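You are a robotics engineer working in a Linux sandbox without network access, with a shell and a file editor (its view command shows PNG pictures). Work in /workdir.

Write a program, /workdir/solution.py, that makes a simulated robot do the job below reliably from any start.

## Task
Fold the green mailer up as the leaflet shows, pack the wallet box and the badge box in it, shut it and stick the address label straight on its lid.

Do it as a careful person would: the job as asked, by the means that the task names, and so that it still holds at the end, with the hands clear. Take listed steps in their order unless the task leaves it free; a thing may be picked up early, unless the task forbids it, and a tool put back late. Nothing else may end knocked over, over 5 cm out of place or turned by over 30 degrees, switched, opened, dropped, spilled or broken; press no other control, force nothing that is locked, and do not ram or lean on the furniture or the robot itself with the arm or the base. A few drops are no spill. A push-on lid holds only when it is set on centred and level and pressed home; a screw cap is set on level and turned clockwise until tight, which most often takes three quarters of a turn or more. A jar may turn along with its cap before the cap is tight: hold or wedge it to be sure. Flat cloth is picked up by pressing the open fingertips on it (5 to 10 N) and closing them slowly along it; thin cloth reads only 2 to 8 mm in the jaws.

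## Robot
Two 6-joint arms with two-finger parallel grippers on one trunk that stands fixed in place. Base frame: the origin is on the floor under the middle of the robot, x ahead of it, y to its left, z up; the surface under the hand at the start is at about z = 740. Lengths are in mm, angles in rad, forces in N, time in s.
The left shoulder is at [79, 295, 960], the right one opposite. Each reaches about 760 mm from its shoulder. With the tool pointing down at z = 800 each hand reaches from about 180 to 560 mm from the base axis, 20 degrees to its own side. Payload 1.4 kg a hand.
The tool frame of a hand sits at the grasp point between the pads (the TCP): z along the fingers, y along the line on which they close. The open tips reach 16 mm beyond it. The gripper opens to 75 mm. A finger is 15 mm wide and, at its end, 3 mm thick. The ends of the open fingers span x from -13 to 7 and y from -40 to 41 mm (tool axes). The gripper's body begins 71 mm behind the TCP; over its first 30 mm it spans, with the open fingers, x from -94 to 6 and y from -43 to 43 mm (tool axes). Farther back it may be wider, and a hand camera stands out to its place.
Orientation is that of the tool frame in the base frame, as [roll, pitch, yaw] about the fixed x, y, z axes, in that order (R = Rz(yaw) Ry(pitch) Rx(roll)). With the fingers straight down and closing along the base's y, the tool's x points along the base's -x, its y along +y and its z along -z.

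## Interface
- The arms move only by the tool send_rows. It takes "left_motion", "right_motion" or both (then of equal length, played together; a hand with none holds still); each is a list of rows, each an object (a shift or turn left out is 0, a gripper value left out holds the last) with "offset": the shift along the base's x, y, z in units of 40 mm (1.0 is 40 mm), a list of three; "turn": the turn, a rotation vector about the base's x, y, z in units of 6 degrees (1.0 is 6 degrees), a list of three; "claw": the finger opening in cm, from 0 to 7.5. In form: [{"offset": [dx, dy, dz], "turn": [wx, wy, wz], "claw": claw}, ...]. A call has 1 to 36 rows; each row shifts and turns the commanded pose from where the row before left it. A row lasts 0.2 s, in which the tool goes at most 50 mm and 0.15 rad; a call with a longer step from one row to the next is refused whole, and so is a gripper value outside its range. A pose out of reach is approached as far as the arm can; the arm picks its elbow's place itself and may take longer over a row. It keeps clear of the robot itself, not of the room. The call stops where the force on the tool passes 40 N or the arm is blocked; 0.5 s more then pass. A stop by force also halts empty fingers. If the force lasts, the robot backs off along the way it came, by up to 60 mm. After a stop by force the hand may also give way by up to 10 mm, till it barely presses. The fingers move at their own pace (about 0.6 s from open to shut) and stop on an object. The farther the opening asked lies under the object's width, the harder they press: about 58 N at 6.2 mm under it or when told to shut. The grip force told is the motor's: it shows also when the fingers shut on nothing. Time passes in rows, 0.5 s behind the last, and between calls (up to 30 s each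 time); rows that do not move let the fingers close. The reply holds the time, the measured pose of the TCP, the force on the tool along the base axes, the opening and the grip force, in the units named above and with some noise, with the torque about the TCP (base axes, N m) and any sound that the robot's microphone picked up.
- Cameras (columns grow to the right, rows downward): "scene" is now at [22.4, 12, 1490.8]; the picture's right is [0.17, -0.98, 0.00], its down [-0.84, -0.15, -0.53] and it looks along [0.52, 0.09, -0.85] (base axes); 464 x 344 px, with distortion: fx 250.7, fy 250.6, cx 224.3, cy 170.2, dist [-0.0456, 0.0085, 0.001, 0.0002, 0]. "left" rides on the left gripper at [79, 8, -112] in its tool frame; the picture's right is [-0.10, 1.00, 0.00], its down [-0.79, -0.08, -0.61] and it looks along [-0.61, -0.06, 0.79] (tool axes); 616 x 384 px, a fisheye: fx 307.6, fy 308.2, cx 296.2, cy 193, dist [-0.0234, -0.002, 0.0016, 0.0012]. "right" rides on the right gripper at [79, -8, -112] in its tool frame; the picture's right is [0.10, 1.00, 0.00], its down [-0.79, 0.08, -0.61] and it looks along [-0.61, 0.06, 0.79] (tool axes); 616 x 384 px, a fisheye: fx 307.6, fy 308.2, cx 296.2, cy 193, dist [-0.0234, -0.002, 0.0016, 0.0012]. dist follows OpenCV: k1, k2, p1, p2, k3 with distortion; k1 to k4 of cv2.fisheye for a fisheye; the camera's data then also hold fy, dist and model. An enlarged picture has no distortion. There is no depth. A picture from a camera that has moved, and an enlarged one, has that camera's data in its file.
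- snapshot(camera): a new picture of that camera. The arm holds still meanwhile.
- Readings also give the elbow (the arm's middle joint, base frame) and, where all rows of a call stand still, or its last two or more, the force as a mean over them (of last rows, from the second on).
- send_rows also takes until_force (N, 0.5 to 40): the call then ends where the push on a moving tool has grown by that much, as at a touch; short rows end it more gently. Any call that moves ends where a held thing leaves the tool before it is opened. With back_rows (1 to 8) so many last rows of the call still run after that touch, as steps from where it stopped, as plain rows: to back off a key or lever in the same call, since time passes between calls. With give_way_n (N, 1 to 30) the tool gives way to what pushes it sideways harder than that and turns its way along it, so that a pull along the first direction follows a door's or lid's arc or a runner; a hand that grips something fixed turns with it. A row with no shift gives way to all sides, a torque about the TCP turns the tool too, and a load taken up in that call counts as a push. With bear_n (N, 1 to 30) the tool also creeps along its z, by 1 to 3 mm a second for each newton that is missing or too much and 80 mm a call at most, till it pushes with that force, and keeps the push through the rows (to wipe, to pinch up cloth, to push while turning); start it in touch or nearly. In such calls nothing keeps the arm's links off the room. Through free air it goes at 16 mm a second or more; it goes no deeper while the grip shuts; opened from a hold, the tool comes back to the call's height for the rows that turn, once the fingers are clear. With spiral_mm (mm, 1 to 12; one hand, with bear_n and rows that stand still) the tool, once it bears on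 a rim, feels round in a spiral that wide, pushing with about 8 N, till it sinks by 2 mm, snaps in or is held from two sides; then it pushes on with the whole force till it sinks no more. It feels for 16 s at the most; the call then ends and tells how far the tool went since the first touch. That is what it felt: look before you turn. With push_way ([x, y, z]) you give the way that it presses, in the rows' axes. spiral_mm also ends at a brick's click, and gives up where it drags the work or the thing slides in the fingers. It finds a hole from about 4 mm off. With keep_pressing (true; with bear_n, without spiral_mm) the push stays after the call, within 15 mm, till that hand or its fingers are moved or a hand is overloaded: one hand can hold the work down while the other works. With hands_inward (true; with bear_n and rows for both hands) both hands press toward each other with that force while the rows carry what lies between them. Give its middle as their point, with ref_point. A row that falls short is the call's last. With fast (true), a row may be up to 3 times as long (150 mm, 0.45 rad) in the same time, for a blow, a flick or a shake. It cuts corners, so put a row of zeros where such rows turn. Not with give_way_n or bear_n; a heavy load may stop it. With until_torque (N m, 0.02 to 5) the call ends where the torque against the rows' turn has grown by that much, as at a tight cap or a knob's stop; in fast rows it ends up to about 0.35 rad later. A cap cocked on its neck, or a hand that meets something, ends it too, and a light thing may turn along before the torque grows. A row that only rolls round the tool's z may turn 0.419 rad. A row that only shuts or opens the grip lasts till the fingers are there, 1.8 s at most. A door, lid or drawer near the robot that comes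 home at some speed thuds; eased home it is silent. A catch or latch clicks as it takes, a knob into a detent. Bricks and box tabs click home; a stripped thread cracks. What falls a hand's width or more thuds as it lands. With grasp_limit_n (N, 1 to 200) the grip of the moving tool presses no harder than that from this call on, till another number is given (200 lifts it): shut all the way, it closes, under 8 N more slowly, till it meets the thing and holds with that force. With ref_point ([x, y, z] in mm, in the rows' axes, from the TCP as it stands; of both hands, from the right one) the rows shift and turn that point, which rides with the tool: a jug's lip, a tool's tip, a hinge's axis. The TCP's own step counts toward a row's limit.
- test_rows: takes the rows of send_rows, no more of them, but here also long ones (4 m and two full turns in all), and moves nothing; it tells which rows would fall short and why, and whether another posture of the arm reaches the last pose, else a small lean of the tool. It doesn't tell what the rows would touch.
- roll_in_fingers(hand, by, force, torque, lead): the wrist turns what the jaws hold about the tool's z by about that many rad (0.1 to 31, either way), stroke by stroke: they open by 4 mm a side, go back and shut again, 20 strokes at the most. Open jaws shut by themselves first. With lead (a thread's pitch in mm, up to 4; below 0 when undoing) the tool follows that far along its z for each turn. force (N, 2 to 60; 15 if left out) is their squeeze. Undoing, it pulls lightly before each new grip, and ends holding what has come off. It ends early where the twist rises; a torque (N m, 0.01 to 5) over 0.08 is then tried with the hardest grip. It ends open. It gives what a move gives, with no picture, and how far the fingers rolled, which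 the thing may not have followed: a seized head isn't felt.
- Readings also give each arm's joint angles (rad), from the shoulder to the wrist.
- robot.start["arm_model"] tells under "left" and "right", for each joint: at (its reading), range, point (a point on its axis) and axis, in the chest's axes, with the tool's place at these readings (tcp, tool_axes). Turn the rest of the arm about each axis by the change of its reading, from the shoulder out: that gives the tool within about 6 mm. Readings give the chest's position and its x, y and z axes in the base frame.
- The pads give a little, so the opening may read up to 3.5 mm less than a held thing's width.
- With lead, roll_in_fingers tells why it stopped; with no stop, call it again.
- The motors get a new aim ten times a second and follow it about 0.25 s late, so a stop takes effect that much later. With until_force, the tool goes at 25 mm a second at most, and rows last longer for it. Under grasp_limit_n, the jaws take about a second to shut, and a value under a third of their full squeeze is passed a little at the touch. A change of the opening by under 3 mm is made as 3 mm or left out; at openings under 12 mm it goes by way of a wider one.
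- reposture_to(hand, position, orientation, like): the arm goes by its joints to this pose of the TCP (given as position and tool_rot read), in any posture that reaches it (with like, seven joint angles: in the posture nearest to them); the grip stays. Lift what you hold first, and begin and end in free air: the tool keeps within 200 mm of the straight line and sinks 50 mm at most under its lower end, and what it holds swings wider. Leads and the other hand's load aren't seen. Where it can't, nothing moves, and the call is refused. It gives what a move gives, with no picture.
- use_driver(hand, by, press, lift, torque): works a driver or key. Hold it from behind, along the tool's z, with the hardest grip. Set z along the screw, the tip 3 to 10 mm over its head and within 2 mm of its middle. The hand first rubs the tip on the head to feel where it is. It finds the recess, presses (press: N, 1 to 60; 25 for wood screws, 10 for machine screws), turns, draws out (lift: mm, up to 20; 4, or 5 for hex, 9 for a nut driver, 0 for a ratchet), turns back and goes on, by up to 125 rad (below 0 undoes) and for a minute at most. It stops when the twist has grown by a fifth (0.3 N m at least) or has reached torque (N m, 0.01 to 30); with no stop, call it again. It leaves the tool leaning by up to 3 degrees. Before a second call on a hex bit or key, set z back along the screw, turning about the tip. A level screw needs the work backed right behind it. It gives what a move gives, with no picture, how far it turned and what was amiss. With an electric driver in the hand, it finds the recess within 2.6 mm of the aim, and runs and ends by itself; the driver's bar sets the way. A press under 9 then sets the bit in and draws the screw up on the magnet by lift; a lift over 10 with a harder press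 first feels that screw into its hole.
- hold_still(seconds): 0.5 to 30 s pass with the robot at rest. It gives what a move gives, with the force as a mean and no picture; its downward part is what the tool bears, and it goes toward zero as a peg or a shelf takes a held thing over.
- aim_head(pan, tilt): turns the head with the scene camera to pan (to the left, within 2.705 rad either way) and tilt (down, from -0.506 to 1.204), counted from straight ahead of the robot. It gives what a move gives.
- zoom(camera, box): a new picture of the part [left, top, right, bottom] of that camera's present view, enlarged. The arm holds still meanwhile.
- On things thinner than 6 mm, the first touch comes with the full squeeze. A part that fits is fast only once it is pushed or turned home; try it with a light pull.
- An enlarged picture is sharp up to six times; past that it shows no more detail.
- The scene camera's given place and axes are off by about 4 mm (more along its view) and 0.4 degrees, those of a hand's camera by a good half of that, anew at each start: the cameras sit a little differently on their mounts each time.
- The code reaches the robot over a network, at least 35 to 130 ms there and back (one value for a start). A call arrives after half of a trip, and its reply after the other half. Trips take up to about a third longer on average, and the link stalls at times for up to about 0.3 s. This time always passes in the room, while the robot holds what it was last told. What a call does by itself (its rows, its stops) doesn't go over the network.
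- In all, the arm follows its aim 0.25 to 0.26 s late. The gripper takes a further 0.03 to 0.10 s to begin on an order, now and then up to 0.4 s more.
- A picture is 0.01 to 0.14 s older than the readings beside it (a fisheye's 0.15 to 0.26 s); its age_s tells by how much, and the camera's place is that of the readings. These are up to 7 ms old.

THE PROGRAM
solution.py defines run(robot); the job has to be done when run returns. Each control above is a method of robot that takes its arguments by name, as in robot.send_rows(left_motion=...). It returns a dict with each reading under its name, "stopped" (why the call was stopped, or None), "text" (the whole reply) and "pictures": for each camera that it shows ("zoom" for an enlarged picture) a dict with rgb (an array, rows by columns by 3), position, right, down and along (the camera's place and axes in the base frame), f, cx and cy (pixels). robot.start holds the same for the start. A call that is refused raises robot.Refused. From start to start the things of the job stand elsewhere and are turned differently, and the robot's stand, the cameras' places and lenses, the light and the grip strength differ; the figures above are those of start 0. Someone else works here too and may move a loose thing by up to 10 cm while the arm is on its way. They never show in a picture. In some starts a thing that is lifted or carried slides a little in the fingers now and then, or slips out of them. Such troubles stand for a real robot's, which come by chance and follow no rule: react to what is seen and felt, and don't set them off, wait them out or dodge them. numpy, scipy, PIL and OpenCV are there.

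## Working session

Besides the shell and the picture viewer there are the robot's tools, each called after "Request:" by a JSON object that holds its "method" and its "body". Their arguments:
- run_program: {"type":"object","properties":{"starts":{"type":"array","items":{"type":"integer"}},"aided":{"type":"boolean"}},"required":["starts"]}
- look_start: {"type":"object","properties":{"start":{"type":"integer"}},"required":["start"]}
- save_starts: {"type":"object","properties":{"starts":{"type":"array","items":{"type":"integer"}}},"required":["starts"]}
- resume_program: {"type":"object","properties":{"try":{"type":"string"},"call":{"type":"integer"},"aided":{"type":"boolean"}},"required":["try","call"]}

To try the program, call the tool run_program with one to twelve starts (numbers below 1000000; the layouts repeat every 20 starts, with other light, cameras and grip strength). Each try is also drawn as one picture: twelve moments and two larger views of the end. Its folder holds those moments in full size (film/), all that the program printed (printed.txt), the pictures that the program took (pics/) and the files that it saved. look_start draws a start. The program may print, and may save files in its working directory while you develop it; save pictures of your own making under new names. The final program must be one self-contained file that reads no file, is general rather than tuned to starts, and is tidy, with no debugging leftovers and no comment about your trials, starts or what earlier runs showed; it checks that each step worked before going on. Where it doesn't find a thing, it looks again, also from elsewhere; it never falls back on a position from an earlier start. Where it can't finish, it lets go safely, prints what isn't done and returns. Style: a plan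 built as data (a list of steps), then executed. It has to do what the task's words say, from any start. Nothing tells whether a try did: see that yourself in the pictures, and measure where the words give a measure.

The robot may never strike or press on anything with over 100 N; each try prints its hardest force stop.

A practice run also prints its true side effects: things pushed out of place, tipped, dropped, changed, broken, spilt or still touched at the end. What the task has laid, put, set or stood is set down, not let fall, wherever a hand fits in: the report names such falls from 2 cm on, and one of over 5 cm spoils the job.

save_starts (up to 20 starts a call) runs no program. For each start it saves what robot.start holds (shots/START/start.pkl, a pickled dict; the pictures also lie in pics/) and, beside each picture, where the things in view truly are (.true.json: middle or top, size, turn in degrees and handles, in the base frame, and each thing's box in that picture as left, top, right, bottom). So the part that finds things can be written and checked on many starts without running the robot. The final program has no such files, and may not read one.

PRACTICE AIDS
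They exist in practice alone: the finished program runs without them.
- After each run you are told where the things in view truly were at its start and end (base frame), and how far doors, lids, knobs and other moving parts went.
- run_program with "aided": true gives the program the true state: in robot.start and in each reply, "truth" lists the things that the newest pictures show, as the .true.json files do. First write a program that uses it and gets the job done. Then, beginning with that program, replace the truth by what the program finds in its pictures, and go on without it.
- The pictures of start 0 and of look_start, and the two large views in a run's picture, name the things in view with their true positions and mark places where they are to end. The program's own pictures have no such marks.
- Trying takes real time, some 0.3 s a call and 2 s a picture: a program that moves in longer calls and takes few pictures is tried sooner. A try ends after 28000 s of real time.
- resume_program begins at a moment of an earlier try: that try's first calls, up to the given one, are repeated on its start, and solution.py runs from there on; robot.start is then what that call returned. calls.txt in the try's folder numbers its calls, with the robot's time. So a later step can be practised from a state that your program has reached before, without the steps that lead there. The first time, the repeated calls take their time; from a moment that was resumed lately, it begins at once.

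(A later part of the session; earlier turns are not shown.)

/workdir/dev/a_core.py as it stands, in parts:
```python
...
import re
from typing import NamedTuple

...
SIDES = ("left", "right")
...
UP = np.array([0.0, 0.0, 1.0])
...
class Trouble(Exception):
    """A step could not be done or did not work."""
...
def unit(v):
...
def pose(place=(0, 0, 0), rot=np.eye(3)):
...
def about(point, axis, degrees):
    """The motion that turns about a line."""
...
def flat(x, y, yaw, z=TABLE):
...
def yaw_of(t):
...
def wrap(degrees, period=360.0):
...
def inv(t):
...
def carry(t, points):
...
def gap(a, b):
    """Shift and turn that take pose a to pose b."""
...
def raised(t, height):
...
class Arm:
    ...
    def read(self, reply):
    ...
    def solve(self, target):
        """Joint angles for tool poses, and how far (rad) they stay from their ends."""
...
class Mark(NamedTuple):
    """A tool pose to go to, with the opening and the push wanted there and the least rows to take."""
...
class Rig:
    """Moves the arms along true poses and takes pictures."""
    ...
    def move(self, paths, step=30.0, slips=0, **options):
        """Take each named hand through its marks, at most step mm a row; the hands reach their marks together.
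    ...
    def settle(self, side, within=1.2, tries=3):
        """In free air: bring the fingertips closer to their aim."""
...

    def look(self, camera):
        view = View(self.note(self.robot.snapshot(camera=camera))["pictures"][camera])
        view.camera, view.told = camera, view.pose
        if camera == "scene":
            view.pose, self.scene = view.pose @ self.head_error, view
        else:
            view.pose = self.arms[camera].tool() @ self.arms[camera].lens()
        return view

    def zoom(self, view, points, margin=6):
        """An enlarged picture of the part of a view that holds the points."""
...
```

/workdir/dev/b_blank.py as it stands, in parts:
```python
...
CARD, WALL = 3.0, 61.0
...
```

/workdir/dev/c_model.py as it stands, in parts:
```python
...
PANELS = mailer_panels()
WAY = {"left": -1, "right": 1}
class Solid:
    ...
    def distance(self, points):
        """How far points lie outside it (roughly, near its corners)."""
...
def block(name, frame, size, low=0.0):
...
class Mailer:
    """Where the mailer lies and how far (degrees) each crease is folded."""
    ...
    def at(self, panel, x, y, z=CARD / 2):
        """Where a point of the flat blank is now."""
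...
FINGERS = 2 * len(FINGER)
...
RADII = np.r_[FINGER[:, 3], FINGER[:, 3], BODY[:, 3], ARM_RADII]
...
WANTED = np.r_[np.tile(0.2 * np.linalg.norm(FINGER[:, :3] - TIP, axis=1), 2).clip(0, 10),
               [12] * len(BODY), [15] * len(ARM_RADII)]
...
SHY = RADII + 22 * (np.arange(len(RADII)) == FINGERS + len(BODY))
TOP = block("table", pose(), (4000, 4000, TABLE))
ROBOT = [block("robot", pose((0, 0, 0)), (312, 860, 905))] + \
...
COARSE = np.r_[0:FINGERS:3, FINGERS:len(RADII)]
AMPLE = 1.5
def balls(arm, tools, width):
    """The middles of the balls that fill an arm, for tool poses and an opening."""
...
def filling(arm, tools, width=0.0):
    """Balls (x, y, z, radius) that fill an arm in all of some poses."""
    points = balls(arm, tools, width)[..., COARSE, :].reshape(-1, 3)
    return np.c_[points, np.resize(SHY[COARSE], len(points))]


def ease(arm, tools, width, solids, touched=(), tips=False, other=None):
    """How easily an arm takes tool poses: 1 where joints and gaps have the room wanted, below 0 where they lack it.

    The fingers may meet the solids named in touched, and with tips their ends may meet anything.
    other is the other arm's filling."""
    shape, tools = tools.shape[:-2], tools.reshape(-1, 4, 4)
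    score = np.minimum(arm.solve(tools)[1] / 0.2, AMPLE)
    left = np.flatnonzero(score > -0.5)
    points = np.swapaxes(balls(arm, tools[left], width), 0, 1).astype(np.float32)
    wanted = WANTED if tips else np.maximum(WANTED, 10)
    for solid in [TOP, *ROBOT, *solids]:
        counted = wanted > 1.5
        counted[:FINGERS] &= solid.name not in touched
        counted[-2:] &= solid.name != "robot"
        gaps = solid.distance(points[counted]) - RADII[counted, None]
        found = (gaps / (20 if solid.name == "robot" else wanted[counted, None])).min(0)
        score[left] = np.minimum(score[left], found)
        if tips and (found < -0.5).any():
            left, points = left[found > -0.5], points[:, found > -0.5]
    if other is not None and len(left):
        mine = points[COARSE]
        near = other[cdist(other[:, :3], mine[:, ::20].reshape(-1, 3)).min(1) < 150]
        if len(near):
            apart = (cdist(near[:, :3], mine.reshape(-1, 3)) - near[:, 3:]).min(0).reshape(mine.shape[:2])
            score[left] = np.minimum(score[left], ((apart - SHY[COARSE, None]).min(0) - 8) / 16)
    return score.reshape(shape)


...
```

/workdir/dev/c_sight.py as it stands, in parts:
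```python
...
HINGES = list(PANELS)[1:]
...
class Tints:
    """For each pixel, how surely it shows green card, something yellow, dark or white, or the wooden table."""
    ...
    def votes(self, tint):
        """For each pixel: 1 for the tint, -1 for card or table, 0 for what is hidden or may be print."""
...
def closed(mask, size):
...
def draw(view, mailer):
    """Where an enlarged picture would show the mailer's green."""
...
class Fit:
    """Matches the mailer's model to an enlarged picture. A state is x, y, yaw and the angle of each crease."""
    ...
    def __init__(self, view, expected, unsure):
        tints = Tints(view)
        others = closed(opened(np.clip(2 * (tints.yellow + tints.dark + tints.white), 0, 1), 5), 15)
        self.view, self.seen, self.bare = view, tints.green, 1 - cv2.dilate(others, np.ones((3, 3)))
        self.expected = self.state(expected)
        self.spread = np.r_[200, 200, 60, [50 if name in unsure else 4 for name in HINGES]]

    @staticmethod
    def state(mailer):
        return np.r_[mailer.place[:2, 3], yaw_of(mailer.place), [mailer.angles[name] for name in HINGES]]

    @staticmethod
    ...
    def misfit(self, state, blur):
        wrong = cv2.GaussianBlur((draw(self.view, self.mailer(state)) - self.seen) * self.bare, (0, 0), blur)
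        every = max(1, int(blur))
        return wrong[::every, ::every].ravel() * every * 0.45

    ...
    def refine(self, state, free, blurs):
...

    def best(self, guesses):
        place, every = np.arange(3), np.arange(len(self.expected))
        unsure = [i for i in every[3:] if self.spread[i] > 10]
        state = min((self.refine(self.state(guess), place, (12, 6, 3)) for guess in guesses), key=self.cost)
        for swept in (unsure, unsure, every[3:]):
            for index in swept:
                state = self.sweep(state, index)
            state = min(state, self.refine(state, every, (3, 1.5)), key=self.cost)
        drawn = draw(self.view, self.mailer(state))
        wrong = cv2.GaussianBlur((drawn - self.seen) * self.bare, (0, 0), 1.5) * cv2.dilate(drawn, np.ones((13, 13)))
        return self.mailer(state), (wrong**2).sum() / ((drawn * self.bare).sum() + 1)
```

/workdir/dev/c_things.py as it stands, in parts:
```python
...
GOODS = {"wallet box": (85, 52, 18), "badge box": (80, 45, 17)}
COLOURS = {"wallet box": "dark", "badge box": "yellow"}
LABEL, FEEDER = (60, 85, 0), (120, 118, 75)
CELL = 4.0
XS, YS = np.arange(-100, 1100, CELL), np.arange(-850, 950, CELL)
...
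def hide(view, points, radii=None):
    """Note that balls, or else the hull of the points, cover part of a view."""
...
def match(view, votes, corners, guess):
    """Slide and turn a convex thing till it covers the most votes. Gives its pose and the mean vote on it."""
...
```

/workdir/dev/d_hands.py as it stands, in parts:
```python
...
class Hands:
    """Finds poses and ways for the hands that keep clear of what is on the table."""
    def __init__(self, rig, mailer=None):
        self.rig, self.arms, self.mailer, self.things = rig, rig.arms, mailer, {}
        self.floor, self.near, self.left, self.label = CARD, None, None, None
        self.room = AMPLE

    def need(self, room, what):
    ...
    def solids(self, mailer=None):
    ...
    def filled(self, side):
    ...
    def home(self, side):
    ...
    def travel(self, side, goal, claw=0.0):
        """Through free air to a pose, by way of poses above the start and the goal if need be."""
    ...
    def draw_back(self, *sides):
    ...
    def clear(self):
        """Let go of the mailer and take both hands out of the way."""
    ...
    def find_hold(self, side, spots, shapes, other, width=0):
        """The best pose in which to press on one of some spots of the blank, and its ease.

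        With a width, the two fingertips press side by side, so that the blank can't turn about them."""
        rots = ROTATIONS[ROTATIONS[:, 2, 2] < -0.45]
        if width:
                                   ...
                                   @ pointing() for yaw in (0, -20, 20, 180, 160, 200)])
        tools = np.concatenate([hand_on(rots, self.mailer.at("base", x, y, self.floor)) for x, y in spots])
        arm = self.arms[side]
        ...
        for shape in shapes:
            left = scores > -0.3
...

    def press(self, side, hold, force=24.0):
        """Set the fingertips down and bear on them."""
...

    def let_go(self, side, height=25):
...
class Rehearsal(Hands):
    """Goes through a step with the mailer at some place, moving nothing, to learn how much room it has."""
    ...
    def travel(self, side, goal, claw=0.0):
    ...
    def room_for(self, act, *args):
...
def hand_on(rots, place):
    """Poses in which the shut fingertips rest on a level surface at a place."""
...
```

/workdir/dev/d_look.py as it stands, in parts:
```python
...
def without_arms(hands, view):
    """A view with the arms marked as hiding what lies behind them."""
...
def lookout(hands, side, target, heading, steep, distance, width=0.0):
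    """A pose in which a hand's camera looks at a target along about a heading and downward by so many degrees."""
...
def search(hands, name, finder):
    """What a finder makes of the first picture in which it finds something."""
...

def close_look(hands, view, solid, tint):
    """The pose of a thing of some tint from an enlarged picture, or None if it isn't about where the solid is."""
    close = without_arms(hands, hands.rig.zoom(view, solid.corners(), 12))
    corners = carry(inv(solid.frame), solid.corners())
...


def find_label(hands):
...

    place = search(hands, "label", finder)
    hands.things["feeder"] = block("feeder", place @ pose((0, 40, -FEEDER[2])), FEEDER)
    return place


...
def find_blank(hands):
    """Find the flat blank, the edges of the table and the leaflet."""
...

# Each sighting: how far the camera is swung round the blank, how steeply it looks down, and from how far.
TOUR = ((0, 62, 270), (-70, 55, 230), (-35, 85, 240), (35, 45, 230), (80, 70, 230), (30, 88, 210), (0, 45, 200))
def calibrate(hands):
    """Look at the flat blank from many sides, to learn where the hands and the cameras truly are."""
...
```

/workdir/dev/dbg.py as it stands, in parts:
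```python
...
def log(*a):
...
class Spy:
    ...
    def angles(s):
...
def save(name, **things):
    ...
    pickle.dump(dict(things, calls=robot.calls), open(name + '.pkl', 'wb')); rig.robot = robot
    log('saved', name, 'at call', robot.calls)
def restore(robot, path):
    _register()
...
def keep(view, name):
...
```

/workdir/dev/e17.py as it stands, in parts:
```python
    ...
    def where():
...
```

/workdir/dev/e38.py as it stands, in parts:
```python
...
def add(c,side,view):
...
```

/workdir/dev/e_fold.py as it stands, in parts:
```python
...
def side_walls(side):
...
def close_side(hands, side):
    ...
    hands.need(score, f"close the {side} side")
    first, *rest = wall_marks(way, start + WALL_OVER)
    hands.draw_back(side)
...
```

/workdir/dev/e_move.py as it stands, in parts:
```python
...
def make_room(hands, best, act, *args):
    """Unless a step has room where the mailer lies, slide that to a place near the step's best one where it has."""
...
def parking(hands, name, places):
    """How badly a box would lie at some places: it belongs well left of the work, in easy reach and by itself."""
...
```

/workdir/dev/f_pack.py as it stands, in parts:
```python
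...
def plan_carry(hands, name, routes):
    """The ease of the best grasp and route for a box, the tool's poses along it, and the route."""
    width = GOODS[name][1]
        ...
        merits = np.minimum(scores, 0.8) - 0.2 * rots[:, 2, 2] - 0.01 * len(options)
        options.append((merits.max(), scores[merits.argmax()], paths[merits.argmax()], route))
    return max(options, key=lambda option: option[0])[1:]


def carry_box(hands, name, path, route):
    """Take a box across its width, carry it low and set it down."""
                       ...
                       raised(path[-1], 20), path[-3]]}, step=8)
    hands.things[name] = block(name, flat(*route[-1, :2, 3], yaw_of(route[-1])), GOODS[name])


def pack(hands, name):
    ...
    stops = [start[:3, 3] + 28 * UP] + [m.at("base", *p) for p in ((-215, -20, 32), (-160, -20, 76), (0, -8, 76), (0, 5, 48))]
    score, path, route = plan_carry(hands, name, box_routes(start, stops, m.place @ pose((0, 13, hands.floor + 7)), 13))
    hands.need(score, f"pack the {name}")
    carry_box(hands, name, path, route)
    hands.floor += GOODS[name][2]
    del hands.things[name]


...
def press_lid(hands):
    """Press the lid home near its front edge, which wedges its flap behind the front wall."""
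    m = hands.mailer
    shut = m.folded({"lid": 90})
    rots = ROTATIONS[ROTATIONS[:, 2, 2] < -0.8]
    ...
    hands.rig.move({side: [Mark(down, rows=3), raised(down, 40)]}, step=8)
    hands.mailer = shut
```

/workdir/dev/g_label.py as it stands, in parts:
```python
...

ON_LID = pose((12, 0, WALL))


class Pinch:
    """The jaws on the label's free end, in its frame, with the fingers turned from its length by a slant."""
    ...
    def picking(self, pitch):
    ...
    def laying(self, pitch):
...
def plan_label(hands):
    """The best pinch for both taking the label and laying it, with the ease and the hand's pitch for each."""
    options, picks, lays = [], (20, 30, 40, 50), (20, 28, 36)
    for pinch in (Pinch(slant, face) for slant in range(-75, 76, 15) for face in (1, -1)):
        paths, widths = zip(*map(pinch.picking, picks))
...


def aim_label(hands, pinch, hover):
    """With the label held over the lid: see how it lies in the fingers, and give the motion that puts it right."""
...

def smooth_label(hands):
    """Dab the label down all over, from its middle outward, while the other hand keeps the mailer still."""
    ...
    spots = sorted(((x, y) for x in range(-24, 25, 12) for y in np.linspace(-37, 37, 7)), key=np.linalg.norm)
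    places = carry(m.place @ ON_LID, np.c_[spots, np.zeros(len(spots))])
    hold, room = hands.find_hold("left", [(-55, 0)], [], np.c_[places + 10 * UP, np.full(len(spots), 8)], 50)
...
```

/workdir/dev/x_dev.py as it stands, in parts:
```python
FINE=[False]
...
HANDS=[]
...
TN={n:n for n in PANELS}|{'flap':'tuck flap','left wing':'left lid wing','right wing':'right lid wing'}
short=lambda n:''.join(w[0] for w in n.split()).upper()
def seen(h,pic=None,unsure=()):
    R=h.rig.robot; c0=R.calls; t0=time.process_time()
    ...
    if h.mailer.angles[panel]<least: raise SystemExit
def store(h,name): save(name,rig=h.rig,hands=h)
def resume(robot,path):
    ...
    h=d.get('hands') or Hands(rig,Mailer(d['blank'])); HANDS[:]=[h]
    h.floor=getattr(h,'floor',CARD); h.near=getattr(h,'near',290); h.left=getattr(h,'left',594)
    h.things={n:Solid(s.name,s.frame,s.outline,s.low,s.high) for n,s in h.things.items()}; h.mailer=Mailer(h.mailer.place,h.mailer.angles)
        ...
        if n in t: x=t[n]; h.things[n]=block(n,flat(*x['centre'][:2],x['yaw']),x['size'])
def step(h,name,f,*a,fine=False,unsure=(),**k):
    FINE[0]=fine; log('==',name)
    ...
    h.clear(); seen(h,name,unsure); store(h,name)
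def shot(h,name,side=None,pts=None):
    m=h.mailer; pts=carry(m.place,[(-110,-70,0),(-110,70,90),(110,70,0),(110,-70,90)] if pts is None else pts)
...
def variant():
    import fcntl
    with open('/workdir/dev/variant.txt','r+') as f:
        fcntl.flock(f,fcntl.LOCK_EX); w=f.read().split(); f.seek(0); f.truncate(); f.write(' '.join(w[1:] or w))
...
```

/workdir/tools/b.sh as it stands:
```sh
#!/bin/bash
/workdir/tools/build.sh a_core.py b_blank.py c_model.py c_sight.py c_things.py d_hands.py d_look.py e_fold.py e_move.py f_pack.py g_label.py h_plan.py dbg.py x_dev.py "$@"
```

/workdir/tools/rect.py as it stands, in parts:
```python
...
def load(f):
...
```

```bash
cd /workdir; python3 - <<'E'
def sub(f,a,b,n=1):
    s=open(f).read(); assert a in s,(f,a); open(f,'w').write(s.replace(a,b) if n==0 else s.replace(a,b,n))
def between(f,a,b,new):
    s=open(f).read(); i=s.index(a); j=s.index(b,i) if b else len(s); open(f,'w').write(s[:i]+new+s[j:])
between('dev/d_look.py','def look(','# Each sighting','''def look(hands, before=None, unsure=()):
    """See where the mailer lies and how it is folded: as expected, as before, or otherwise at the creases named."""
    expected = hands.mailer
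    shapes = [expected] + [before] * (before is not None and before.angles != expected.angles)
    corners = np.vstack([solid.corners() for shape in shapes + [expected.folded({name: angle}) for name in unsure for angle in (0, 45, 90)]
                         for solid in shape.solids()])

    def finder(view, margin=35, shifts=tuple(product((-60, 0, 60), (-60, 0, 60), (-0.3, 0, 0.3)))):
        close = hands.rig.zoom(view, corners, margin)
        misfit, mailer = min((Fit(close, shape, unsure).best(shifts) for shape in shapes), key=lambda fit: fit[0])
        return mailer if misfit < 0.03 else None

    hands.mailer = finder(hands.rig.scene, 8, [(0, 0, 0)]) or search(hands, "green mailer", finder)


def look_at_lid(hands):
    """From above a lid that is ajar looks shut, so look at it from the side."""
    m = hands.mailer
    for side, swing in product(SIDES, (10, 30, 50)):
        heading = yaw_of(m.place) + 90 + (90 - swing) * WAY[side]
        tool = lookout(hands, side, m.at("base", 0, 0, WALL + 25), heading, 18, 250)
        if tool is not None:
            hands.travel(side, tool)
            close = hands.rig.zoom(hands.rig.look(side), np.vstack([solid.corners() for lid in (30, 90) for solid in m.folded({"lid": lid}).solids()]))
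            misfit, seen = Fit(close, m, ("lid",)).best([(0, 0, 0)])
            hands.draw_back(side)
            if misfit < 0.03:
                hands.mailer = m.folded({"lid": min(seen.angles["lid"], 90)})
                return
    raise Trouble("the lid can't be made out")


def look_for_box(hands, name):
    """See whether a box lies in the mailer, or else where it does lie."""
    m, size = hands.mailer, GOODS[name]
    if m.angles["left outer wall"] > 80:
        mouth = block("mouth", m.place, (146, 98, WALL), WALL).corners()
        close = hands.rig.zoom(hands.rig.scene, mouth, 25)
        hide(close, mouth)
        if (getattr(Tints(close), COLOURS[name]) * close.hidden).sum() / close.hidden.sum() > 0.3 * size[0] * size[1] / (146 * 98):
            hands.floor += size[2]
            del hands.things[name]
            return
    find_box(hands, name)


def look_for_label(hands):
    """See whether the label lies on the lid, or else where it does lie."""
    if hands.pinch is None:
        place = close_look(hands, hands.rig.scene, block("label", hands.mailer.place @ ON_LID, LABEL), "white", 25)
        if place is None:
            find_label(hands)
        else:
            hands.label = place


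''')
sub('dev/d_look.py','def close_look(hands, view, solid, tint):','def close_look(hands, view, solid, tint, margin=12):')
sub('dev/d_look.py','solid.corners(), 12))','solid.corners(), margin))')
sub('dev/d_look.py','''    place = search(hands, "label", finder)
    hands.things["feeder"] = block("feeder", place @ pose((0, 40, -FEEDER[2])), FEEDER)
    return place
''','''    hands.label = search(hands, "label", finder)
    hands.things["feeder"] = block("feeder", hands.label @ pose((0, 40, -FEEDER[2])), FEEDER)
''')
sub('dev/a_core.py','from typing','from itertools import product\nfrom typing')
sub('dev/c_sight.py','''    def best(self, guesses):
        place, every = np.arange(3), np.arange(len(self.expected))
        unsure = [i for i in every[3:] if self.spread[i] > 10]
        state = min((self.refine(self.state(guess), place, (12, 6, 3)) for guess in guesses), key=self.cost)
''','''    def best(self, shifts):
        """How badly the best state fits, and its mailer; shifts (x, y and rad) tell where to begin."""
        place, every = np.arange(3), np.arange(len(self.expected))
        unsure = [i for i in every[3:] if self.spread[i] > 10]
        guesses = [self.expected + np.r_[x, y, np.degrees(yaw), 0 * every[3:]] for x, y, yaw in shifts]
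        state = min((self.refine(guess, place, (12, 6, 3)) for guess in guesses), key=self.cost)
''')
sub('dev/c_sight.py','return self.mailer(state), (wrong**2).sum() / ((drawn * self.bare).sum() + 1)','return (wrong**2).sum() / ((drawn * self.bare).sum() + 1), self.mailer(state)')
sub('dev/c_sight.py','''        self.expected = self.state(expected)
        self.spread = np.r_[200, 200, 60, [50 if name in unsure else 4 for name in HINGES]]

    @staticmethod
    def state(mailer):
        return np.r_[mailer.place[:2, 3], yaw_of(mailer.place), [mailer.angles[name] for name in HINGES]]
''','''        self.expected = np.r_[expected.place[:2, 3], yaw_of(expected.place), [expected.angles[name] for name in HINGES]]
        self.spread = np.r_[200, 200, 60, [50 if name in unsure else 4 for name in HINGES]]
        # The outside of the lid is printed, so only its outline counts once it shows.
        self.grain = 15 if expected.angles["lid"] > 45 else 1
        self.seen = closed(self.seen, self.grain)

    def drawn(self, state):
        green = draw(self.view, self.mailer(state))
        return closed(green, self.grain) if self.grain > 1 else green
''')
sub('dev/c_sight.py','(draw(self.view, self.mailer(state)) - self.seen)','(self.drawn(state) - self.seen)')
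sub('dev/c_sight.py','drawn = draw(self.view, self.mailer(state))\n        wrong','drawn = self.drawn(state)\n        wrong')
sub('dev/c_things.py','CELL = 4.0','ON_LID = pose((12, 0, WALL))\nCELL = 4.0')
sub('dev/g_label.py','ON_LID = pose((12, 0, WALL))\n\n\n','')
sub('dev/d_hands.py','self.floor, self.near, self.left, self.label = CARD, None, None, None\n        self.room = AMPLE','self.floor, self.room = CARD, AMPLE\n        self.near = self.left = self.label = self.pinch = None')
sub('dev/f_pack.py','''    hands.floor += GOODS[name][2]
    del hands.things[name]
''','')
sub('dev/f_pack.py','''    hands.things[name] = block(name, flat(*route[-1, :2, 3], yaw_of(route[-1])), GOODS[name])
''','')
sub('dev/f_pack.py','def carry_box(hands, name, path, route):','def carry_box(hands, name, path):')
sub('dev/f_pack.py','score, path, route = plan_carry','score, path = plan_carry')
sub('dev/f_pack.py','carry_box(hands, name, path, route)','carry_box(hands, name, path)')
sub('dev/f_pack.py','paths[merits.argmax()], route))','paths[merits.argmax()]))')
sub('dev/f_pack.py','''for a box, the tool's poses along it, and the route."""''','''for a box, and the tool's poses along it."""''')
sub('dev/f_pack.py','''    hands.mailer = shut
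''','''    hands.mailer, hands.floor = shut, WALL
''')
between('dev/g_label.py','def aim_label','def smooth_label','''def take_label(hands, pinch, pitch):
    """Pinch the label's free end and peel it off the feeder."""
    rig, (path, widths) = hands.rig, pinch.picking(pitch)
    hands.travel("right", hands.label @ path[0], widths[0])
    place = close_look(hands, rig.scene, block("label", hands.label, LABEL), "white")
    if place is None or np.linalg.norm(gap(place, hands.label)) > 8:
        raise Trouble("the label isn't where it was")
    behind, under, touch, shut, *peel = hands.label @ path
    rig.settle("right", 2, 2)
    rig.move({"right": [under, touch, Mark(shut, 0, rows=8, gradual=True), Mark(shut, rows=3)]}, step=6, grasp_limit_n=25)
    hands.pinch = pinch
    rig.move({"right": peel}, step=5)


def aim_label(hands, hover):
    """With the label held over the lid: see how it lies in the fingers, and give the motion that puts it right."""
    rig, fix = hands.rig, np.eye(4)
    corners = carry(inv(hands.pinch.grip), block("label", pose(), LABEL).corners()[:4])
    meant = carry(hover, corners)
    for _ in range(3):
        rig.move({"right": [fix @ hover]}, step=8)
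        rig.settle("right")
        tool = hands.arms["right"].tool()
        close = without_arms(hands, rig.zoom(rig.scene, carry(tool, corners), 12))
        seen, share = match(close, Tints(close).votes("white"), corners, tool)
        if share < 0.2:
            hands.pinch = None
            raise Trouble("the label isn't between the fingers")
        found = carry(seen, corners)
        shift, skew = (meant - found).mean(0) * (1, 1, 0), np.degrees(np.cross(unit(found[1] - found[0]), unit(meant[1] - meant[0]))[2])
        fix = pose(shift) @ about(found.mean(0), UP, skew) @ fix
        if np.linalg.norm(shift) < 2 and abs(skew) < 1:
            break
    return fix


def lay_label(hands):
    """Lay the label on the lid, and let it go once the other hand holds it down."""
    rig = hands.rig
    score, pinch, pick, lay = plan_label(hands)
    hands.need(score, "take the label to the lid")
    path = hands.mailer.place @ ON_LID @ pinch.laying(lay)
    hold, room = hands.find_hold("left", [(12, 17)], [], filling(hands.arms["right"], path[2:]), 30)
    hands.need(room, "hold the label down")
    if hands.pinch is None:
        take_label(hands, pinch, pick)
    hands.travel("right", path[0])
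    _, _, down, opened, away, off = aim_label(hands, path[1]) @ path
    rig.move({"right": [down]}, step=4)
    hands.press("left", hold, 8)
    hands.pinch = None
    rig.move({"right": [Mark(down, 8, rows=3), opened, away, off]}, step=4, slips=1)
    hands.draw_back("right")
    hands.let_go("left")


''')
sub('dev/g_label.py','''    for pinch in (Pinch(slant, face) for slant in range(-75, 76, 15) for face in (1, -1)):''','''    for pinch in [hands.pinch] if hands.pinch else [Pinch(slant, face) for slant in range(-75, 76, 15) for face in (1, -1)]:''')
sub('dev/g_label.py','''    m = hands.mailer
    spots''','''    spots''')
sub('dev/g_label.py','carry(m.place @ ON_LID, np.c_','carry(hands.label, np.c_')
E
cat > dev/h_plan.py <<'E'


# ---------------------------------------------------------------- the plan

class Step(NamedTuple):
    """Something to do: the act with its arguments, and how to see and to tell that it is done.

    done gets the hands and the number of tries made; without it, a step is done once its act has gone through."""
    what: str
    act: tuple
    done: object = None
    creases: tuple = ()
    place: tuple = None
    see: tuple = ()
    tries: int = 4


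def folded(least, relent=0):
    """The check that one of some creases is folded as far as given; each try lowers the demand by some degrees."""
    return lambda hands, tries: any(hands.mailer.angles[name] >= angle - relent * tries for name, angle in least.items())


def parked(name):
    return lambda hands, tries: parking(hands, name, hands.things[name].frame[:3, 3]) < 25 * (1 + tries)


def packed(name):
    return lambda hands, tries: name not in hands.things


def clicked(hands, tries):
    return "click" in hands.rig.heard or tries >= 3


def label_on_lid(hands, tries):
    return np.linalg.norm(gap(hands.label, hands.mailer.place @ ON_LID)[:3]) < 40


def make_plan():
    """The steps in groups. Within a group, a step that has come undone is done again."""
    middle, ears = (400, 10, -90), [f"{side} {end} ear" for side in SIDES for end in ("front", "back")]
    plan = [
        [Step("find the things and where the hands truly are", (survey,))],
        [Step(f"slide the {name} aside", (park, name), parked(name), see=(look_for_box, name)) for name in GOODS],
        [Step("crease the front wall", (lift_edge, "front wall", (-30, 30, -45, 45), 45),
              folded({"front wall": 18}, 1), ("front wall",), (365, 20, -80)),
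         Step("crease the left wing", (lift_edge, "left wing", (14,), 40),
              folded({"left wing": 15, "back wall": 30}, 1), ("left wing",), (365, 20, -80)),
         Step("stand the back wall up", (swing_wall, "left", "back wall"),
              folded({"back wall": 76}, 3), ("back wall", "lid", "left wing"), (380, 20, -80))],
        [Step("stand the front wall up", (swing_wall, "left", "front wall"),
              folded({"front wall": 82}, 3), ("front wall", "left front ear"), (420, 15, -100))],
        [Step(f"fold the {ear} in", (fold_ear, *ear.split()[:2]), folded({ear: 72}, 3), (ear,), middle) for ear in ears]]
    for side in SIDES:
        outer, _, inner = walls = tuple(side_walls(side))
        plan.append([
            Step(f"crease the {inner}", (lift_edge, inner, (25, -25), 32), folded({inner: 12, outer: 15}, 1), (inner,), middle),
            Step(f"close the {side} side", (close_side, side), folded({outer: 80}), walls + tuple(ears), middle),
            Step(f"press the {side} side home", (press_side, side), clicked, walls, middle)])
    plan += [[Step(f"pack the {name}", (pack, name), packed(name), place=(385, 10, -90), see=(look_for_box, name))] for name in GOODS]
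    plan.append([Step(f"fold the {tab}", (fold_tab, side, tab), folded({tab: 82, "lid": 45}, 3), (tab, "lid"), middle)
                 for side, tab in (("right", "flap"), ("left", "left wing"), ("right", "right wing"))]
                + [Step("lower the lid", (shut_lid,), folded({"lid": 62}), ("lid", "flap"), middle, (look_at_lid,)),
                   Step("press the lid home", (press_lid,), folded({"lid": 86}), (), middle, (look_at_lid,))])
    return plan + [[Step("lay the label on the lid", (lay_label,), label_on_lid, place=middle, see=(look_for_label,))],
                   [Step("smooth the label down", (smooth_label,), place=middle)]]


def survey(hands):
    hands.rig.move({side: [Mark(hands.home(side), 0)] * 2 for side in SIDES})
    find_blank(hands)
    calibrate(hands)
    find_label(hands)
    for name in GOODS:
        find_box(hands, name)


def attempt(hands, step):
    """Try a step once and look at what came of it. Tells whether its act went through."""
    before, through = hands.mailer, True
    try:
        for _ in range(3):
            if step.place is None or hands.pinch or not make_room(hands, step.place, *step.act):
                break
            hands.clear()
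            look(hands)
        before = hands.mailer
        step.act[0](hands, *step.act[1:])
    except Trouble as trouble:
        print(f"Trying to {step.what}: {trouble}.")
        through = False
    hands.clear()
    if before is not None:
        look(hands, before, step.creases)
    if step.see:
        step.see[0](hands, *step.see[1:])
    return through


def execute(hands, plan):
    """Work the groups off, taking each from the plan when all its steps are done."""
    while plan:
        tries, through = dict.fromkeys((step.what for step in plan[0]), 0), set()
        while step := next((step for step in plan[0] if not (
                step.done(hands, tries[step.what]) if step.done else step.what in through)), None):
            if tries[step.what] == step.tries:
                raise Trouble(f"{step.tries} tries to {step.what} have failed")
            tries[step.what] += 1
            if attempt(hands, step):
                through.add(step.what)
        del plan[0]


def run(robot):
    hands, plan = Hands(Rig(robot)), make_plan()
    try:
        execute(hands, plan)
        print("The mailer is packed, shut and labelled.")
    except (Trouble, robot.Refused) as trouble:
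        hands.clear()
        print(f"Stopped, as {trouble}. Not done: {'; '.join(step.what for group in plan for step in group)}.")
E
sed -i 's/^    first, \*rest = wall_marks(way, start + WALL_OVER)/    first, *rest = wall_marks(way, start + WALL_OVER)\n    rig.heard = ""/' dev/e_fold.py
python3 - <<'E'
import os; os.chdir('/workdir')
s=open('dev/x_dev.py').read()
i=s.index('def seen('); j=s.index('def store(')
s=s[:i]+'''PICS=[]
_best=Fit.best
def best(f,shifts):
    r=_best(f,shifts); PICS.append((f.view,r[0],r[1])); return r
Fit.best=best
def seen(h,tag,c0,m=None):
    R=h.rig.robot; t=R.truth
    tr={n:t[TN[n]]['now'] for n in PANELS if 'now' in t.get(TN[n],{}) and t[TN[n]]['call']>c0}
    m=t.get('green mailer',{})
    old=getattr(h,'_ang',{}); h._ang=dict(h.mailer.angles)
    log(tag,' '.join(f"{short(n)}={a:.0f}"+(f"({tr[n]:.0f})" if n in tr and abs(tr[n]-a)>3 else '' if n in tr else '?') for n,a in h.mailer.angles.items() if abs(a-old.get(n,0))>3 or abs(tr.get(n,a)-a)>10),h.mailer.place[:2,3].round(),round(yaw_of(h.mailer.place)),m.get('centre'),m.get('yaw'),'fit',','.join(f'{p[1]*1000:.0f}' for p in PICS))
    if PICS:
        v=PICS[-1][0]; v.mailer=(h.mailer.place,h.mailer.angles); keep(v,f'{R.calls:03d}{tag}')
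    PICS.clear()
def wrap_look(f,tag):
    def g(h,*a):
        c0=h.rig.robot.calls
        try: f(h,*a)
        finally: seen(h,tag,c0)
    return g
look=wrap_look(look,'SEEN'); look_at_lid=wrap_look(look_at_lid,'LID')
def off(h,name,place,per=180):
    t=h.rig.robot.truth.get(name)
    log('AT',name,place[:2,3].round(),round(yaw_of(place)),t and (place[:2,3]-t['centre'][:2]).round(),t and round(wrap(yaw_of(place)-t['yaw'],per),1),t and t['tilt'])
_fb=find_box
def find_box(h,n): _fb(h,n); off(h,n,h.things[n].frame)
_fl=find_label
def find_label(h): _fl(h); off(h,'address label',h.label,360)
_co=come_over
def come_over(h,n,tool,claw):
    if type(h) is not Hands: return _co(h,n,tool,claw)
    c=h.rig.robot.calls; _l=h.rig.look
    def lk(cam): v=_l(cam); keep(v,f'{c:03d}over'); return v
    h.rig.look=lk
    try: d=_co(h,n,tool,claw)
    finally: del h.rig.look
    log('  over',gap(h.things[n].frame,d@h.things[n].frame)*[1,1,1,57,57,57]); return d
_drag=drag
def drag(h,goal):
    if type(h) is Hands: log('  DRAG to',goal[:2,3].round(),round(yaw_of(goal)))
    _drag(h,goal)
_attempt=attempt
STOP=[None]; PLAN=[]
def attempt(h,step):
    R=h.rig.robot
    if STOP[0] and STOP[0] in step.what: raise Trouble('STOP')
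    if h.mailer is not None: HANDS[:]=[h]; h.left_groups=len(PLAN); save(f'{R.calls:03d}',rig=h.rig,hands=h)
    log('==',R.calls,step.what,f"t{R.last.get('clock',0):.0f} cpu{time.process_time():.0f}")
    ok=_attempt(h,step)
    if step.what.startswith('find'): log('edges',h.near,h.left,'leaflet',h.things['leaflet'].frame[:2,3],round(yaw_of(h.things['leaflet'].frame))); keep(h.rig.scene,'scene')
    if 'pack' in step.what or 'label' in step.what:
        n='address label' if 'label' in step.what else step.act[1]; t=R.truth.get(n); M=R.truth.get('green mailer')
        if t and M: log('  IN',n,carry(inv(flat(*M['centre'][:2],M['yaw'])),t['centre']),wrap(t['yaw']-M['yaw'],180),t['tilt'],t['foot_top_z'])
    return ok
def print(*a): log('PRINT',*a); sys.stdout.write(' '.join(map(str,a))[:150]+'\\n')
def go(robot,path=None,stop=None,fine=False):
    STOP[0]=stop; FINE[0]=fine; PLAN[:]=make_plan()
    h=resume(robot,path) if path else Hands(Rig(Spy(robot)))
    if path: del PLAN[:-h.left_groups]
    try: execute(h,PLAN); print('DONE')
    except (Trouble,robot.Refused) as t: h.clear(); print('STOPPED',t)
    h.left_groups=len(PLAN); save(f'{h.rig.robot.calls:03d}',rig=h.rig,hands=h)
    if PLAN: away(h)
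'''+s[j:]
i=s.index('def step('); j=s.index('def shot(')
s=s[:i]+s[j:]
s=s.replace("    h.floor=getattr(h,'floor',CARD);","    h.room=AMPLE; h.pinch=getattr(h,'pinch',None); h.floor=getattr(h,'floor',CARD);")
open('dev/x_dev.py','w').write(s)
s=open('dev/dbg.py').read().replace("    log('saved', name, 'at call', robot.calls)\n",""); open('dev/dbg.py','w').write(s)
open('dev/e40.py','w').write("def run(robot): go(robot,stop='crease the left wing')\n")
E
cat > tools/dry2.py <<'E'
# rehearsals without a robot: python3 tools/dry2.py 'code'
exec(open('/workdir/tools/env.py').read())
st=pickle.load(open(f'/workdir/shots/14/start.pkl','rb'))
class R:
    start=st; calls=0
rig=Rig(R()); rig.scene=None
def H(x,y,yaw=-90,ang={},things={}):
    h=Hands(rig,Mailer(flat(x,y,yaw),ang)); h.near=190; h.left=600; h.things=dict(things)
    for s,a in rig.arms.items(): a.aim=h.home(s); a.width=0; a.wanted=np.zeros(3)
    return h
def why(side,tool,width,solids,touched=(),other=None):
    a=rig.arms[side]; q,room=a.solve(tool); p=balls(a,tool,width); out=[(room/0.2,'J%d'%(np.minimum(q-a.limits[:,0],a.limits[:,1]-q).argmin()+1))]
    for so in [TOP,*ROBOT,*solids]:
        c=WANTED>1.5; c[:FINGERS]&=so.name not in touched; c[-2:]&=so.name!='robot'
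        g=np.where(c,(so.distance(p)-RADII)/(20 if so.name=='robot' else WANTED+1e-9),9); out.append((g.min(),f'{so.name}#{g.argmin()-FINGERS}'))
    if other is not None: out.append((((cdist(other[:,:3],p[COARSE])-other[:,3:]-SHY[COARSE]).min()-8)/16,'other'))
    z=tool[:3,2]
    return f'lean{np.degrees(np.arccos(-z[2])):.0f} az{np.degrees(np.arctan2(-z[0],z[1])):.0f} '+' '.join(f'{n}:{v:.2f}' for v,n in sorted(out)[:2])
RATE=[False]; VERB=[False]
_rate=Hands.rate
def rate(h,side,paths,widths,shapes=None,touched=(),other=None):
    sc=_rate(h,side,paths,widths,shapes,touched,other)
    if RATE[0]:
        b=sc.argmax(); print('  rate',side,b,round(sc[b],2))
        for i,w in enumerate(np.broadcast_to(widths,paths.shape[1])): print('    ',why(side,paths[b,i],w,h.solids(shapes and shapes[i]),touched,other))
    return sc
Hands.rate=rate
_nd=Hands.need
def nd(h,s,w):
    if VERB[0]: print('   need',w,round(float(s),2))
    _nd(h,s,w)
Hands.need=nd
import builtins; print=builtins.print
STEPS={s.what:s for g in make_plan() for s in g}
EARS=[f"{s} {e} ear" for s in SIDES for e in ('front','back')]
def closed_(s): return dict.fromkeys(side_walls(s)+['front wall','back wall',f'{s} front ear',f'{s} back ear'],89)
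AFTER={'crease the front wall':{'front wall':23},'crease the left wing':{'left wing':21},'stand the back wall up':{'back wall':77,'left wing':10},
 'stand the front wall up':{'front wall':82,'left front ear':10},**{f'fold the {e} in':{e:77} for e in EARS},
 **{f'crease the {s} inner wall':{f'{s} inner wall':16} for s in SIDES},**{f'close the {s} side':closed_(s) for s in SIDES},
 'fold the flap':{'flap':87},'fold the left wing':{'left wing':87},'fold the right wing':{'right wing':87},'lower the lid':{'lid':73,'flap':100},'press the lid home':{'lid':90,'flap':89}}
def state(what):
    ang={}; floor=CARD
    for w in STEPS:
        if w==what: break
        ang|=AFTER.get(w,{}); floor+=18*w.startswith('pack')
    return ang,(WALL if ang.get('lid',0)>80 else floor)
def room(what,x,y,yaw,things={},extra={},label=None):
    ang,fl=state(what); h=H(x,y,yaw,ang|extra,things); h.floor=fl; h.label=label
    return Rehearsal(h,h.mailer.place).room_for(*STEPS[what].act)
def chart(what,xs=(300,335,370,405,440),ys=(-30,15,60),yaws=(-105,-90,-75),**k):
    t=time.time(); print(what)
    for y in ys: print(f' y{y:4d} ',' | '.join(' '.join(f'{max(-9,min(9,int(10*room(what,x,y,yaw,**k)))):2d}' for x in xs) for yaw in yaws))
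    print(f'   {(time.time()-t)/len(xs)/len(ys)/len(yaws):.1f}s each')
LAY=[l.split() for l in """433 -249 -88 420 78 -69 583 266 429 450
452 -255 -61 314 115 -77 412 325 558 371
243 -499 -51 255 -146 -81 357 123 496 209
512 -269 -122 290 157 -114 346 336 511 352
368 -330 -119 284 62 -70 232 290 345 283
329 -351 -79 334 62 -57 323 293 627 306
499 -291 -106 367 -3 -54 578 182 296 269
529 -138 -94 311 195 -82 584 301 470 484
551 -137 -67 450 162 -56 477 414 601 297
446 -307 -52 286 32 -118 440 195 556 253
536 -343 -79 395 98 -80 462 361 577 192
551 -385 -122 314 54 -83 418 272 516 305
628 -310 -73 448 3 -117 444 290 615 301
316 -344 -80 303 -37 -111 372 220 234 401
511 -311 -75 406 57 -88 450 349 563 351
389 -404 -69 342 -30 -109 243 250 469 300
406 -373 -111 437 49 -114 462 264 647 156
489 -280 -124 338 -30 -52 487 214 380 363
407 -346 -126 297 59 -92 376 331 503 321
399 -271 -119 259 60 -118 283 255 442 365""".split('\n')]
LAY=np.array(LAY,float)
def feeder(n):
    L=flat(*LAY[n,:3],815); return L,block('feeder',L@pose((0,40,-75)),FEEDER)
exec(sys.argv[1])
E
tools/b.sh e40.py
(python3 tools/dry2.py 'for w in list(STEPS)[3:11]: chart(w)' > /tmp/a.txt 2>&1 &) ; timeout 570 python3 tools/dry2.py 'for w in [w for w in list(STEPS)[11:24] if not w.startswith("pack")]: chart(w,ys=(-20,50))' > /tmp/b.txt 2>&1; cat /tmp/a.txt /tmp/b.txt
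```

```text
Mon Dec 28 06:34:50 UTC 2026bash: 11223 Killed                     timeout 570 python3 tools/dry2.py 'for w in [w for w in list(STEPS)[11:24] if not w.startswith("pack")]: chart(w,ys=(-20,50))' > /tmp/b.txt 2>&1
```

```bash
cd /workdir; cat /tmp/a.txt; free -m; pgrep -af dry2; pkill -f dry2; cat > /tmp/c.py <<'E'
import resource
for w in list(STEPS)[3:25]:
    if w.startswith('pack'): continue
    t=time.time(); r=room(w,400,10,-90); print(w,round(r,2),f'{time.time()-t:.1f}s',resource.getrusage(0).ru_maxrss//1000,flush=True)
E
timeout 200 python3 -u tools/dry2.py "$(cat /tmp/c.py)"
```

```text
               total        used        free      shared  buff/cache   available
Mem:            3984         321        3746          13          80        3662
Swap:              0           0           0
crease the front wall 1.41 0.1s 98
crease the left wing 1.5 0.1s 98
stand the back wall up -0.19 1.0s 101
stand the front wall up -0.06 0.8s 101
fold the left front ear in 1.24 1.8s 1257
fold the left back ear in 0.64 1.5s 1257
fold the right front ear in 0.93 1.8s 1318
fold the right back ear in 0.64 2.1s 1318
crease the left inner wall 0.8 0.1s 1318
close the left side 0.6 16.9s 3432
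press the left side home 0.59 0.0s 3432
crease the right inner wall 1.22 0.1s 3432
close the right side 0.18 0.2s 3432
press the right side home 0.72 0.0s 3432
fold the flap 1.03 0.1s 3432
fold the left wing 1.03 0.5s 3432
fold the right wing 1.14 0.8s 3432
lower the lid 0.9 0.2s 3432
press the lid home 1.0 0.0s 3432Traceback (most recent call last):
  File "/workdir/tools/dry2.py", line 77, in <module>
    exec(sys.argv[1])
    ~~~~^^^^^^^^^^^^^
  File "<string>", line 4, in <module>
  File "/workdir/tools/dry2.py", line 49, in room
    return Rehearsal(h,h.mailer.place).room_for(*STEPS[what].act)
           ~~~~~~~~~~~~~~~~~~~~~~~~~~~~~~~~~~~~^^^^^^^^^^^^^^^^^^
  File "<string>", line 1247, in room_for
  File "<string>", line 2164, in lay_label
  File "<string>", line 2117, in plan_label
  File "<string>", line 2107, in best_pitch
ValueError: matmul: Input operand 0 does not have enough dimensions (has 0, gufunc core with signature (n?,k),(k,m?)->(n?,m?) requires 1)
```

```bash
cd /workdir; python3 - <<'E'
def between(f,a,b,new):
    s=open(f).read(); i=s.index(a); j=s.index(b,i) if b else len(s); open(f,'w').write(s[:i]+new+s[j:])
between('dev/c_model.py','    if other is not None and len(left):','    return score.reshape(shape)','''    for ball in COARSE if other is not None and len(left) else ():
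        low, high = points[ball].min(0), points[ball].max(0)
        near = other[np.linalg.norm(other[:, :3] - other[:, :3].clip(low, high), axis=1) < other[:, 3] + SHY[ball] + 32]
        if len(near):
            apart = (cdist(near[:, :3], points[ball]) - near[:, 3:]).min(0)
            score[left] = np.minimum(score[left], (apart - SHY[ball] - 8) / 16)
''')
s=open('dev/c_model.py').read()
s=s.replace('''    return np.c_[points, np.resize(SHY[COARSE], len(points))]
''','''    filled = np.c_[points, np.resize(SHY[COARSE], len(points))]
    return filled[np.unique((filled / np.c_[[filled[:, 3] / 3 + 3] * 3 + [np.ones(len(filled))]].T).round(), axis=0, return_index=True)[1]]
''') if 0 else s
open('dev/c_model.py','w').write(s)
s=open('dev/d_hands.py').read()
old=s[s.index("        tools = np.concatenate([hand_on(rots, self.mailer.at(\"base\", x, y, self.floor))"):s.index("    def press(")]
new='''        arm, options = self.arms[side], []
        for x, y in spots:
            tools = hand_on(rots, self.mailer.at("base", x, y, self.floor))
            scores = ease(arm, raised(tools, 25), width, self.solids(), tips=True, other=other)
            for solids, others in [([], other)] + [(self.solids(shape), None) for shape in shapes]:
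                left = scores > -0.3
                scores[left] = np.minimum(scores[left], ease(arm, tools[left], width, solids, ("base",), True, others))
            merits = np.minimum(scores, 1.3) - 0.4 * rots[:, 2, 2] - 0.04 * len(options)
            options.append((merits.max(), Mark(tools[merits.argmax()], width), scores[merits.argmax()]))
            if merits.max() > 1.55:
                break
        return max(options, key=lambda option: option[0])[1:]

'''
open('dev/d_hands.py','w').write(s.replace(old,new))
E
tools/b.sh e40.py; sed -i 's/\[3:25\]/[3:24]/' /tmp/c.py; timeout 200 python3 -u tools/dry2.py "$(cat /tmp/c.py)" | tr '\n' ';'
```

```text
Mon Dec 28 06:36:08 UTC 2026
crease the front wall 1.41 0.1s 99;crease the left wing 1.5 0.1s 99;stand the back wall up -0.19 1.0s 99;stand the front wall up -0.06 0.8s 99;fold the left front ear in 1.24 0.3s 108;fold the left back ear in 0.64 0.3s 108;fold the right front ear in 0.93 0.3s 108;fold the right back ear in 0.64 0.3s 108;crease the left inner wall 0.8 0.1s 108;close the left side 0.6 3.4s 108;press the left side home 0.59 0.0s 108;crease the right inner wall 1.22 0.1s 108;close the right side 0.18 0.2s 108;press the right side home 0.72 0.0s 108;fold the flap 1.03 0.1s 108;fold the left wing 1.03 0.3s 108;fold the right wing 1.14 0.3s 108;lower the lid 0.9 0.3s 108;press the lid home 1.0 0.0s 108;
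```

```bash
cd /workdir; export OMP_NUM_THREADS=1 OPENBLAS_NUM_THREADS=1; (timeout 570 python3 -u tools/dry2.py 'for w in list(STEPS)[3:12]: chart(w)' > /tmp/a.txt 2>&1 &) ; timeout 570 python3 -u tools/dry2.py 'for w in [w for w in list(STEPS)[12:24] if not w.startswith("p")]: chart(w)' > /tmp/b.txt 2>&1; sleep 5; cat /tmp/a.txt /tmp/b.txt | grep -v each
```

```text
crease the front wall
 y -30   9  9  9  9  9 |  3  9  9  9  6 |  9  9  9  9  9
 y  15   9  9  9  9  9 |  1  9  9  9  6 |  9  9  9  9  9
 y  60   9  9  9  9  9 |  3  9  9  9  6 |  9  9  9  9  9
crease the left wing
 y -30   9  9  9  4  4 |  9  9  9  4  4 |  9  9  8  5  4
 y  15   8  9  9  9  6 |  9  9  9  9  4 |  9  9  9  9  4
 y  60   9  9  9  9  9 |  9  9  9  9  9 |  9  9  9  9  9
stand the back wall up
 y -30   1 -9 -9 -9 -9 |  9  7  1 -9 -6 |  7  9  9  9  9
 y  15   1 -9 -9 -9 -9 |  7  6  1 -9 -9 |  7  7  9  9  4
 y  60  -9 -9 -9 -9 -9 |  1  1  1 -9 -9 |  7  7  5  9  1
stand the front wall up
 y -30  -3 -3  1  7  7 | -4 -3 -1  1  4 | -9 -4 -7 -7  0
 y  15  -3 -3  1  7  7 | -5 -5 -3  1  7 | -9 -5 -3 -3  0
 y  60  -3 -3  1  7  7 | -8 -4 -3  1  7 | -4 -5 -4 -3  0
fold the left front ear in
 y -30   9  9  9  9  9 |  2  7  8  9  9 | -2  2  6  6  9
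 y  15   9  9  9  9  9 |  3  7  9  9  9 | -2  1  5  6  9
 y  60   9  9  9  9  9 |  6  9  9  9  9 | -2  2  5  6  9
fold the left back ear in
 y -30   8  5  4 -2 -1 |  9  9  9  6  6 |  5  9  9  9  9
 y  15   8  5  4 -1 -1 |  9  9  9  6  6 |  5  9  9  9  9
 y  60   9  5  3 -1 -1 |  9  9  6  6  5 |  7  9  9  9  9
fold the right front ear in
 y -30  -5  1  2  5  7 |  2  4  8  9  9 |  8  6  9  9  9
 y  15  -5  1  6  6  7 |  2  4  7  9  9 |  8  6  9  9  9
 y  60  -5  1  6  6  7 | -1  6  6  7  7 |  6  6  9  9  9
fold the right back ear in
 y -30   8  9  9  9  9 |  9  9  9  6  5 |  8  5  4 -1 -1
 y  15   7  9  9  9  9 |  9  9  9  6  6 |  9  5  3 -1 -1
 y  60   7  9  9  9  9 |  9  9  9  6  6 |  8  5  4  1 -1
crease the left inner wall
 y -30   7  7  7  7  7 |  4  6  7  7  7 | -6 -5  7  7  7
 y  15   7  7  7  7  7 |  4  7  7  7  7 | -3 -5  7  7  7
 y  60   7  7  7  7  7 | -5  7  7  7  7 | -3 -6  7  7  7
close the left side
 y -30   0  0  0  0  0 |  0  3  5  6  6 | -3 -4  0  3  5
 y  15   0  0  0  0  0 |  0  3  5  6  6 | -3 -3  0  4  5
 y  60   0  0  0  0  0 |  0  0 -1  0  2 | -3 -4  0  5  5
crease the right inner wall
 y -30  -3 -3 -4  4  4 | -3 -3  4  4  9 | -4  4  5  9  9
 y  15  -3 -4 -4  4  4 | -4  4  4  9  9 |  4  4  9  9  9
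 y  60  -3 -3  2  4  4 | -4 -1  4  9  9 |  4  7  9  9  4
close the right side
 y -30  -3 -4 -3  1  1 | -3  0  1  1  1 | -4 -4 -5 -2  0
 y  15  -3 -3 -3  1  1 | -3  1  1  1  1 | -4 -3 -4 -1  0
 y  60  -3 -4 -3  4  5 | -3  1  1  1  1 | -2  0  0  0  1
fold the flap
 y -30   9  9  9  7 -9 |  5  5  5  5  7 |  5  5  5  5 -2
 y  15   9  9  9  4 -9 |  9  9  9  9  9 |  5  5  5  5 -3
 y  60   9  9  7  4 -9 |  9  9  9  9  6 |  4  4  5  2 -9
fold the left wing
 y -30   5  9  9  8  6 |  7  9  9  9  7 |  0  0  0  0  0
 y  15   5  9  9  9  9 |  9  9  9  8  8 | -2  0  1  2  3
 y  60   5  9  9  9  9 |  9  9  9  9  9 |  8  9  9  9  9
fold the right wing
 y -30   0  2  3  5  6 |  7  9  9  9  9 |  5  9  9  9  8
 y  15   0  0  0  0  0 |  7  9  9  9  5 |  5  9  9  6  7
 y  60   0  0  0  0  2 |  2  4  7  8  7 |  5  9  9  3  2
lower the lid
 y -30   8  9  9  9  9 |  7  9  9  9  9 |  8  9  9  9  9
 y  15   8  9  9  9  9 |  7  9  9  9  9 |  8  9  9  9  9
 y  60   8  9  9  9  9 |  7  9  9  9  9 |  8  9  9  9  9
```

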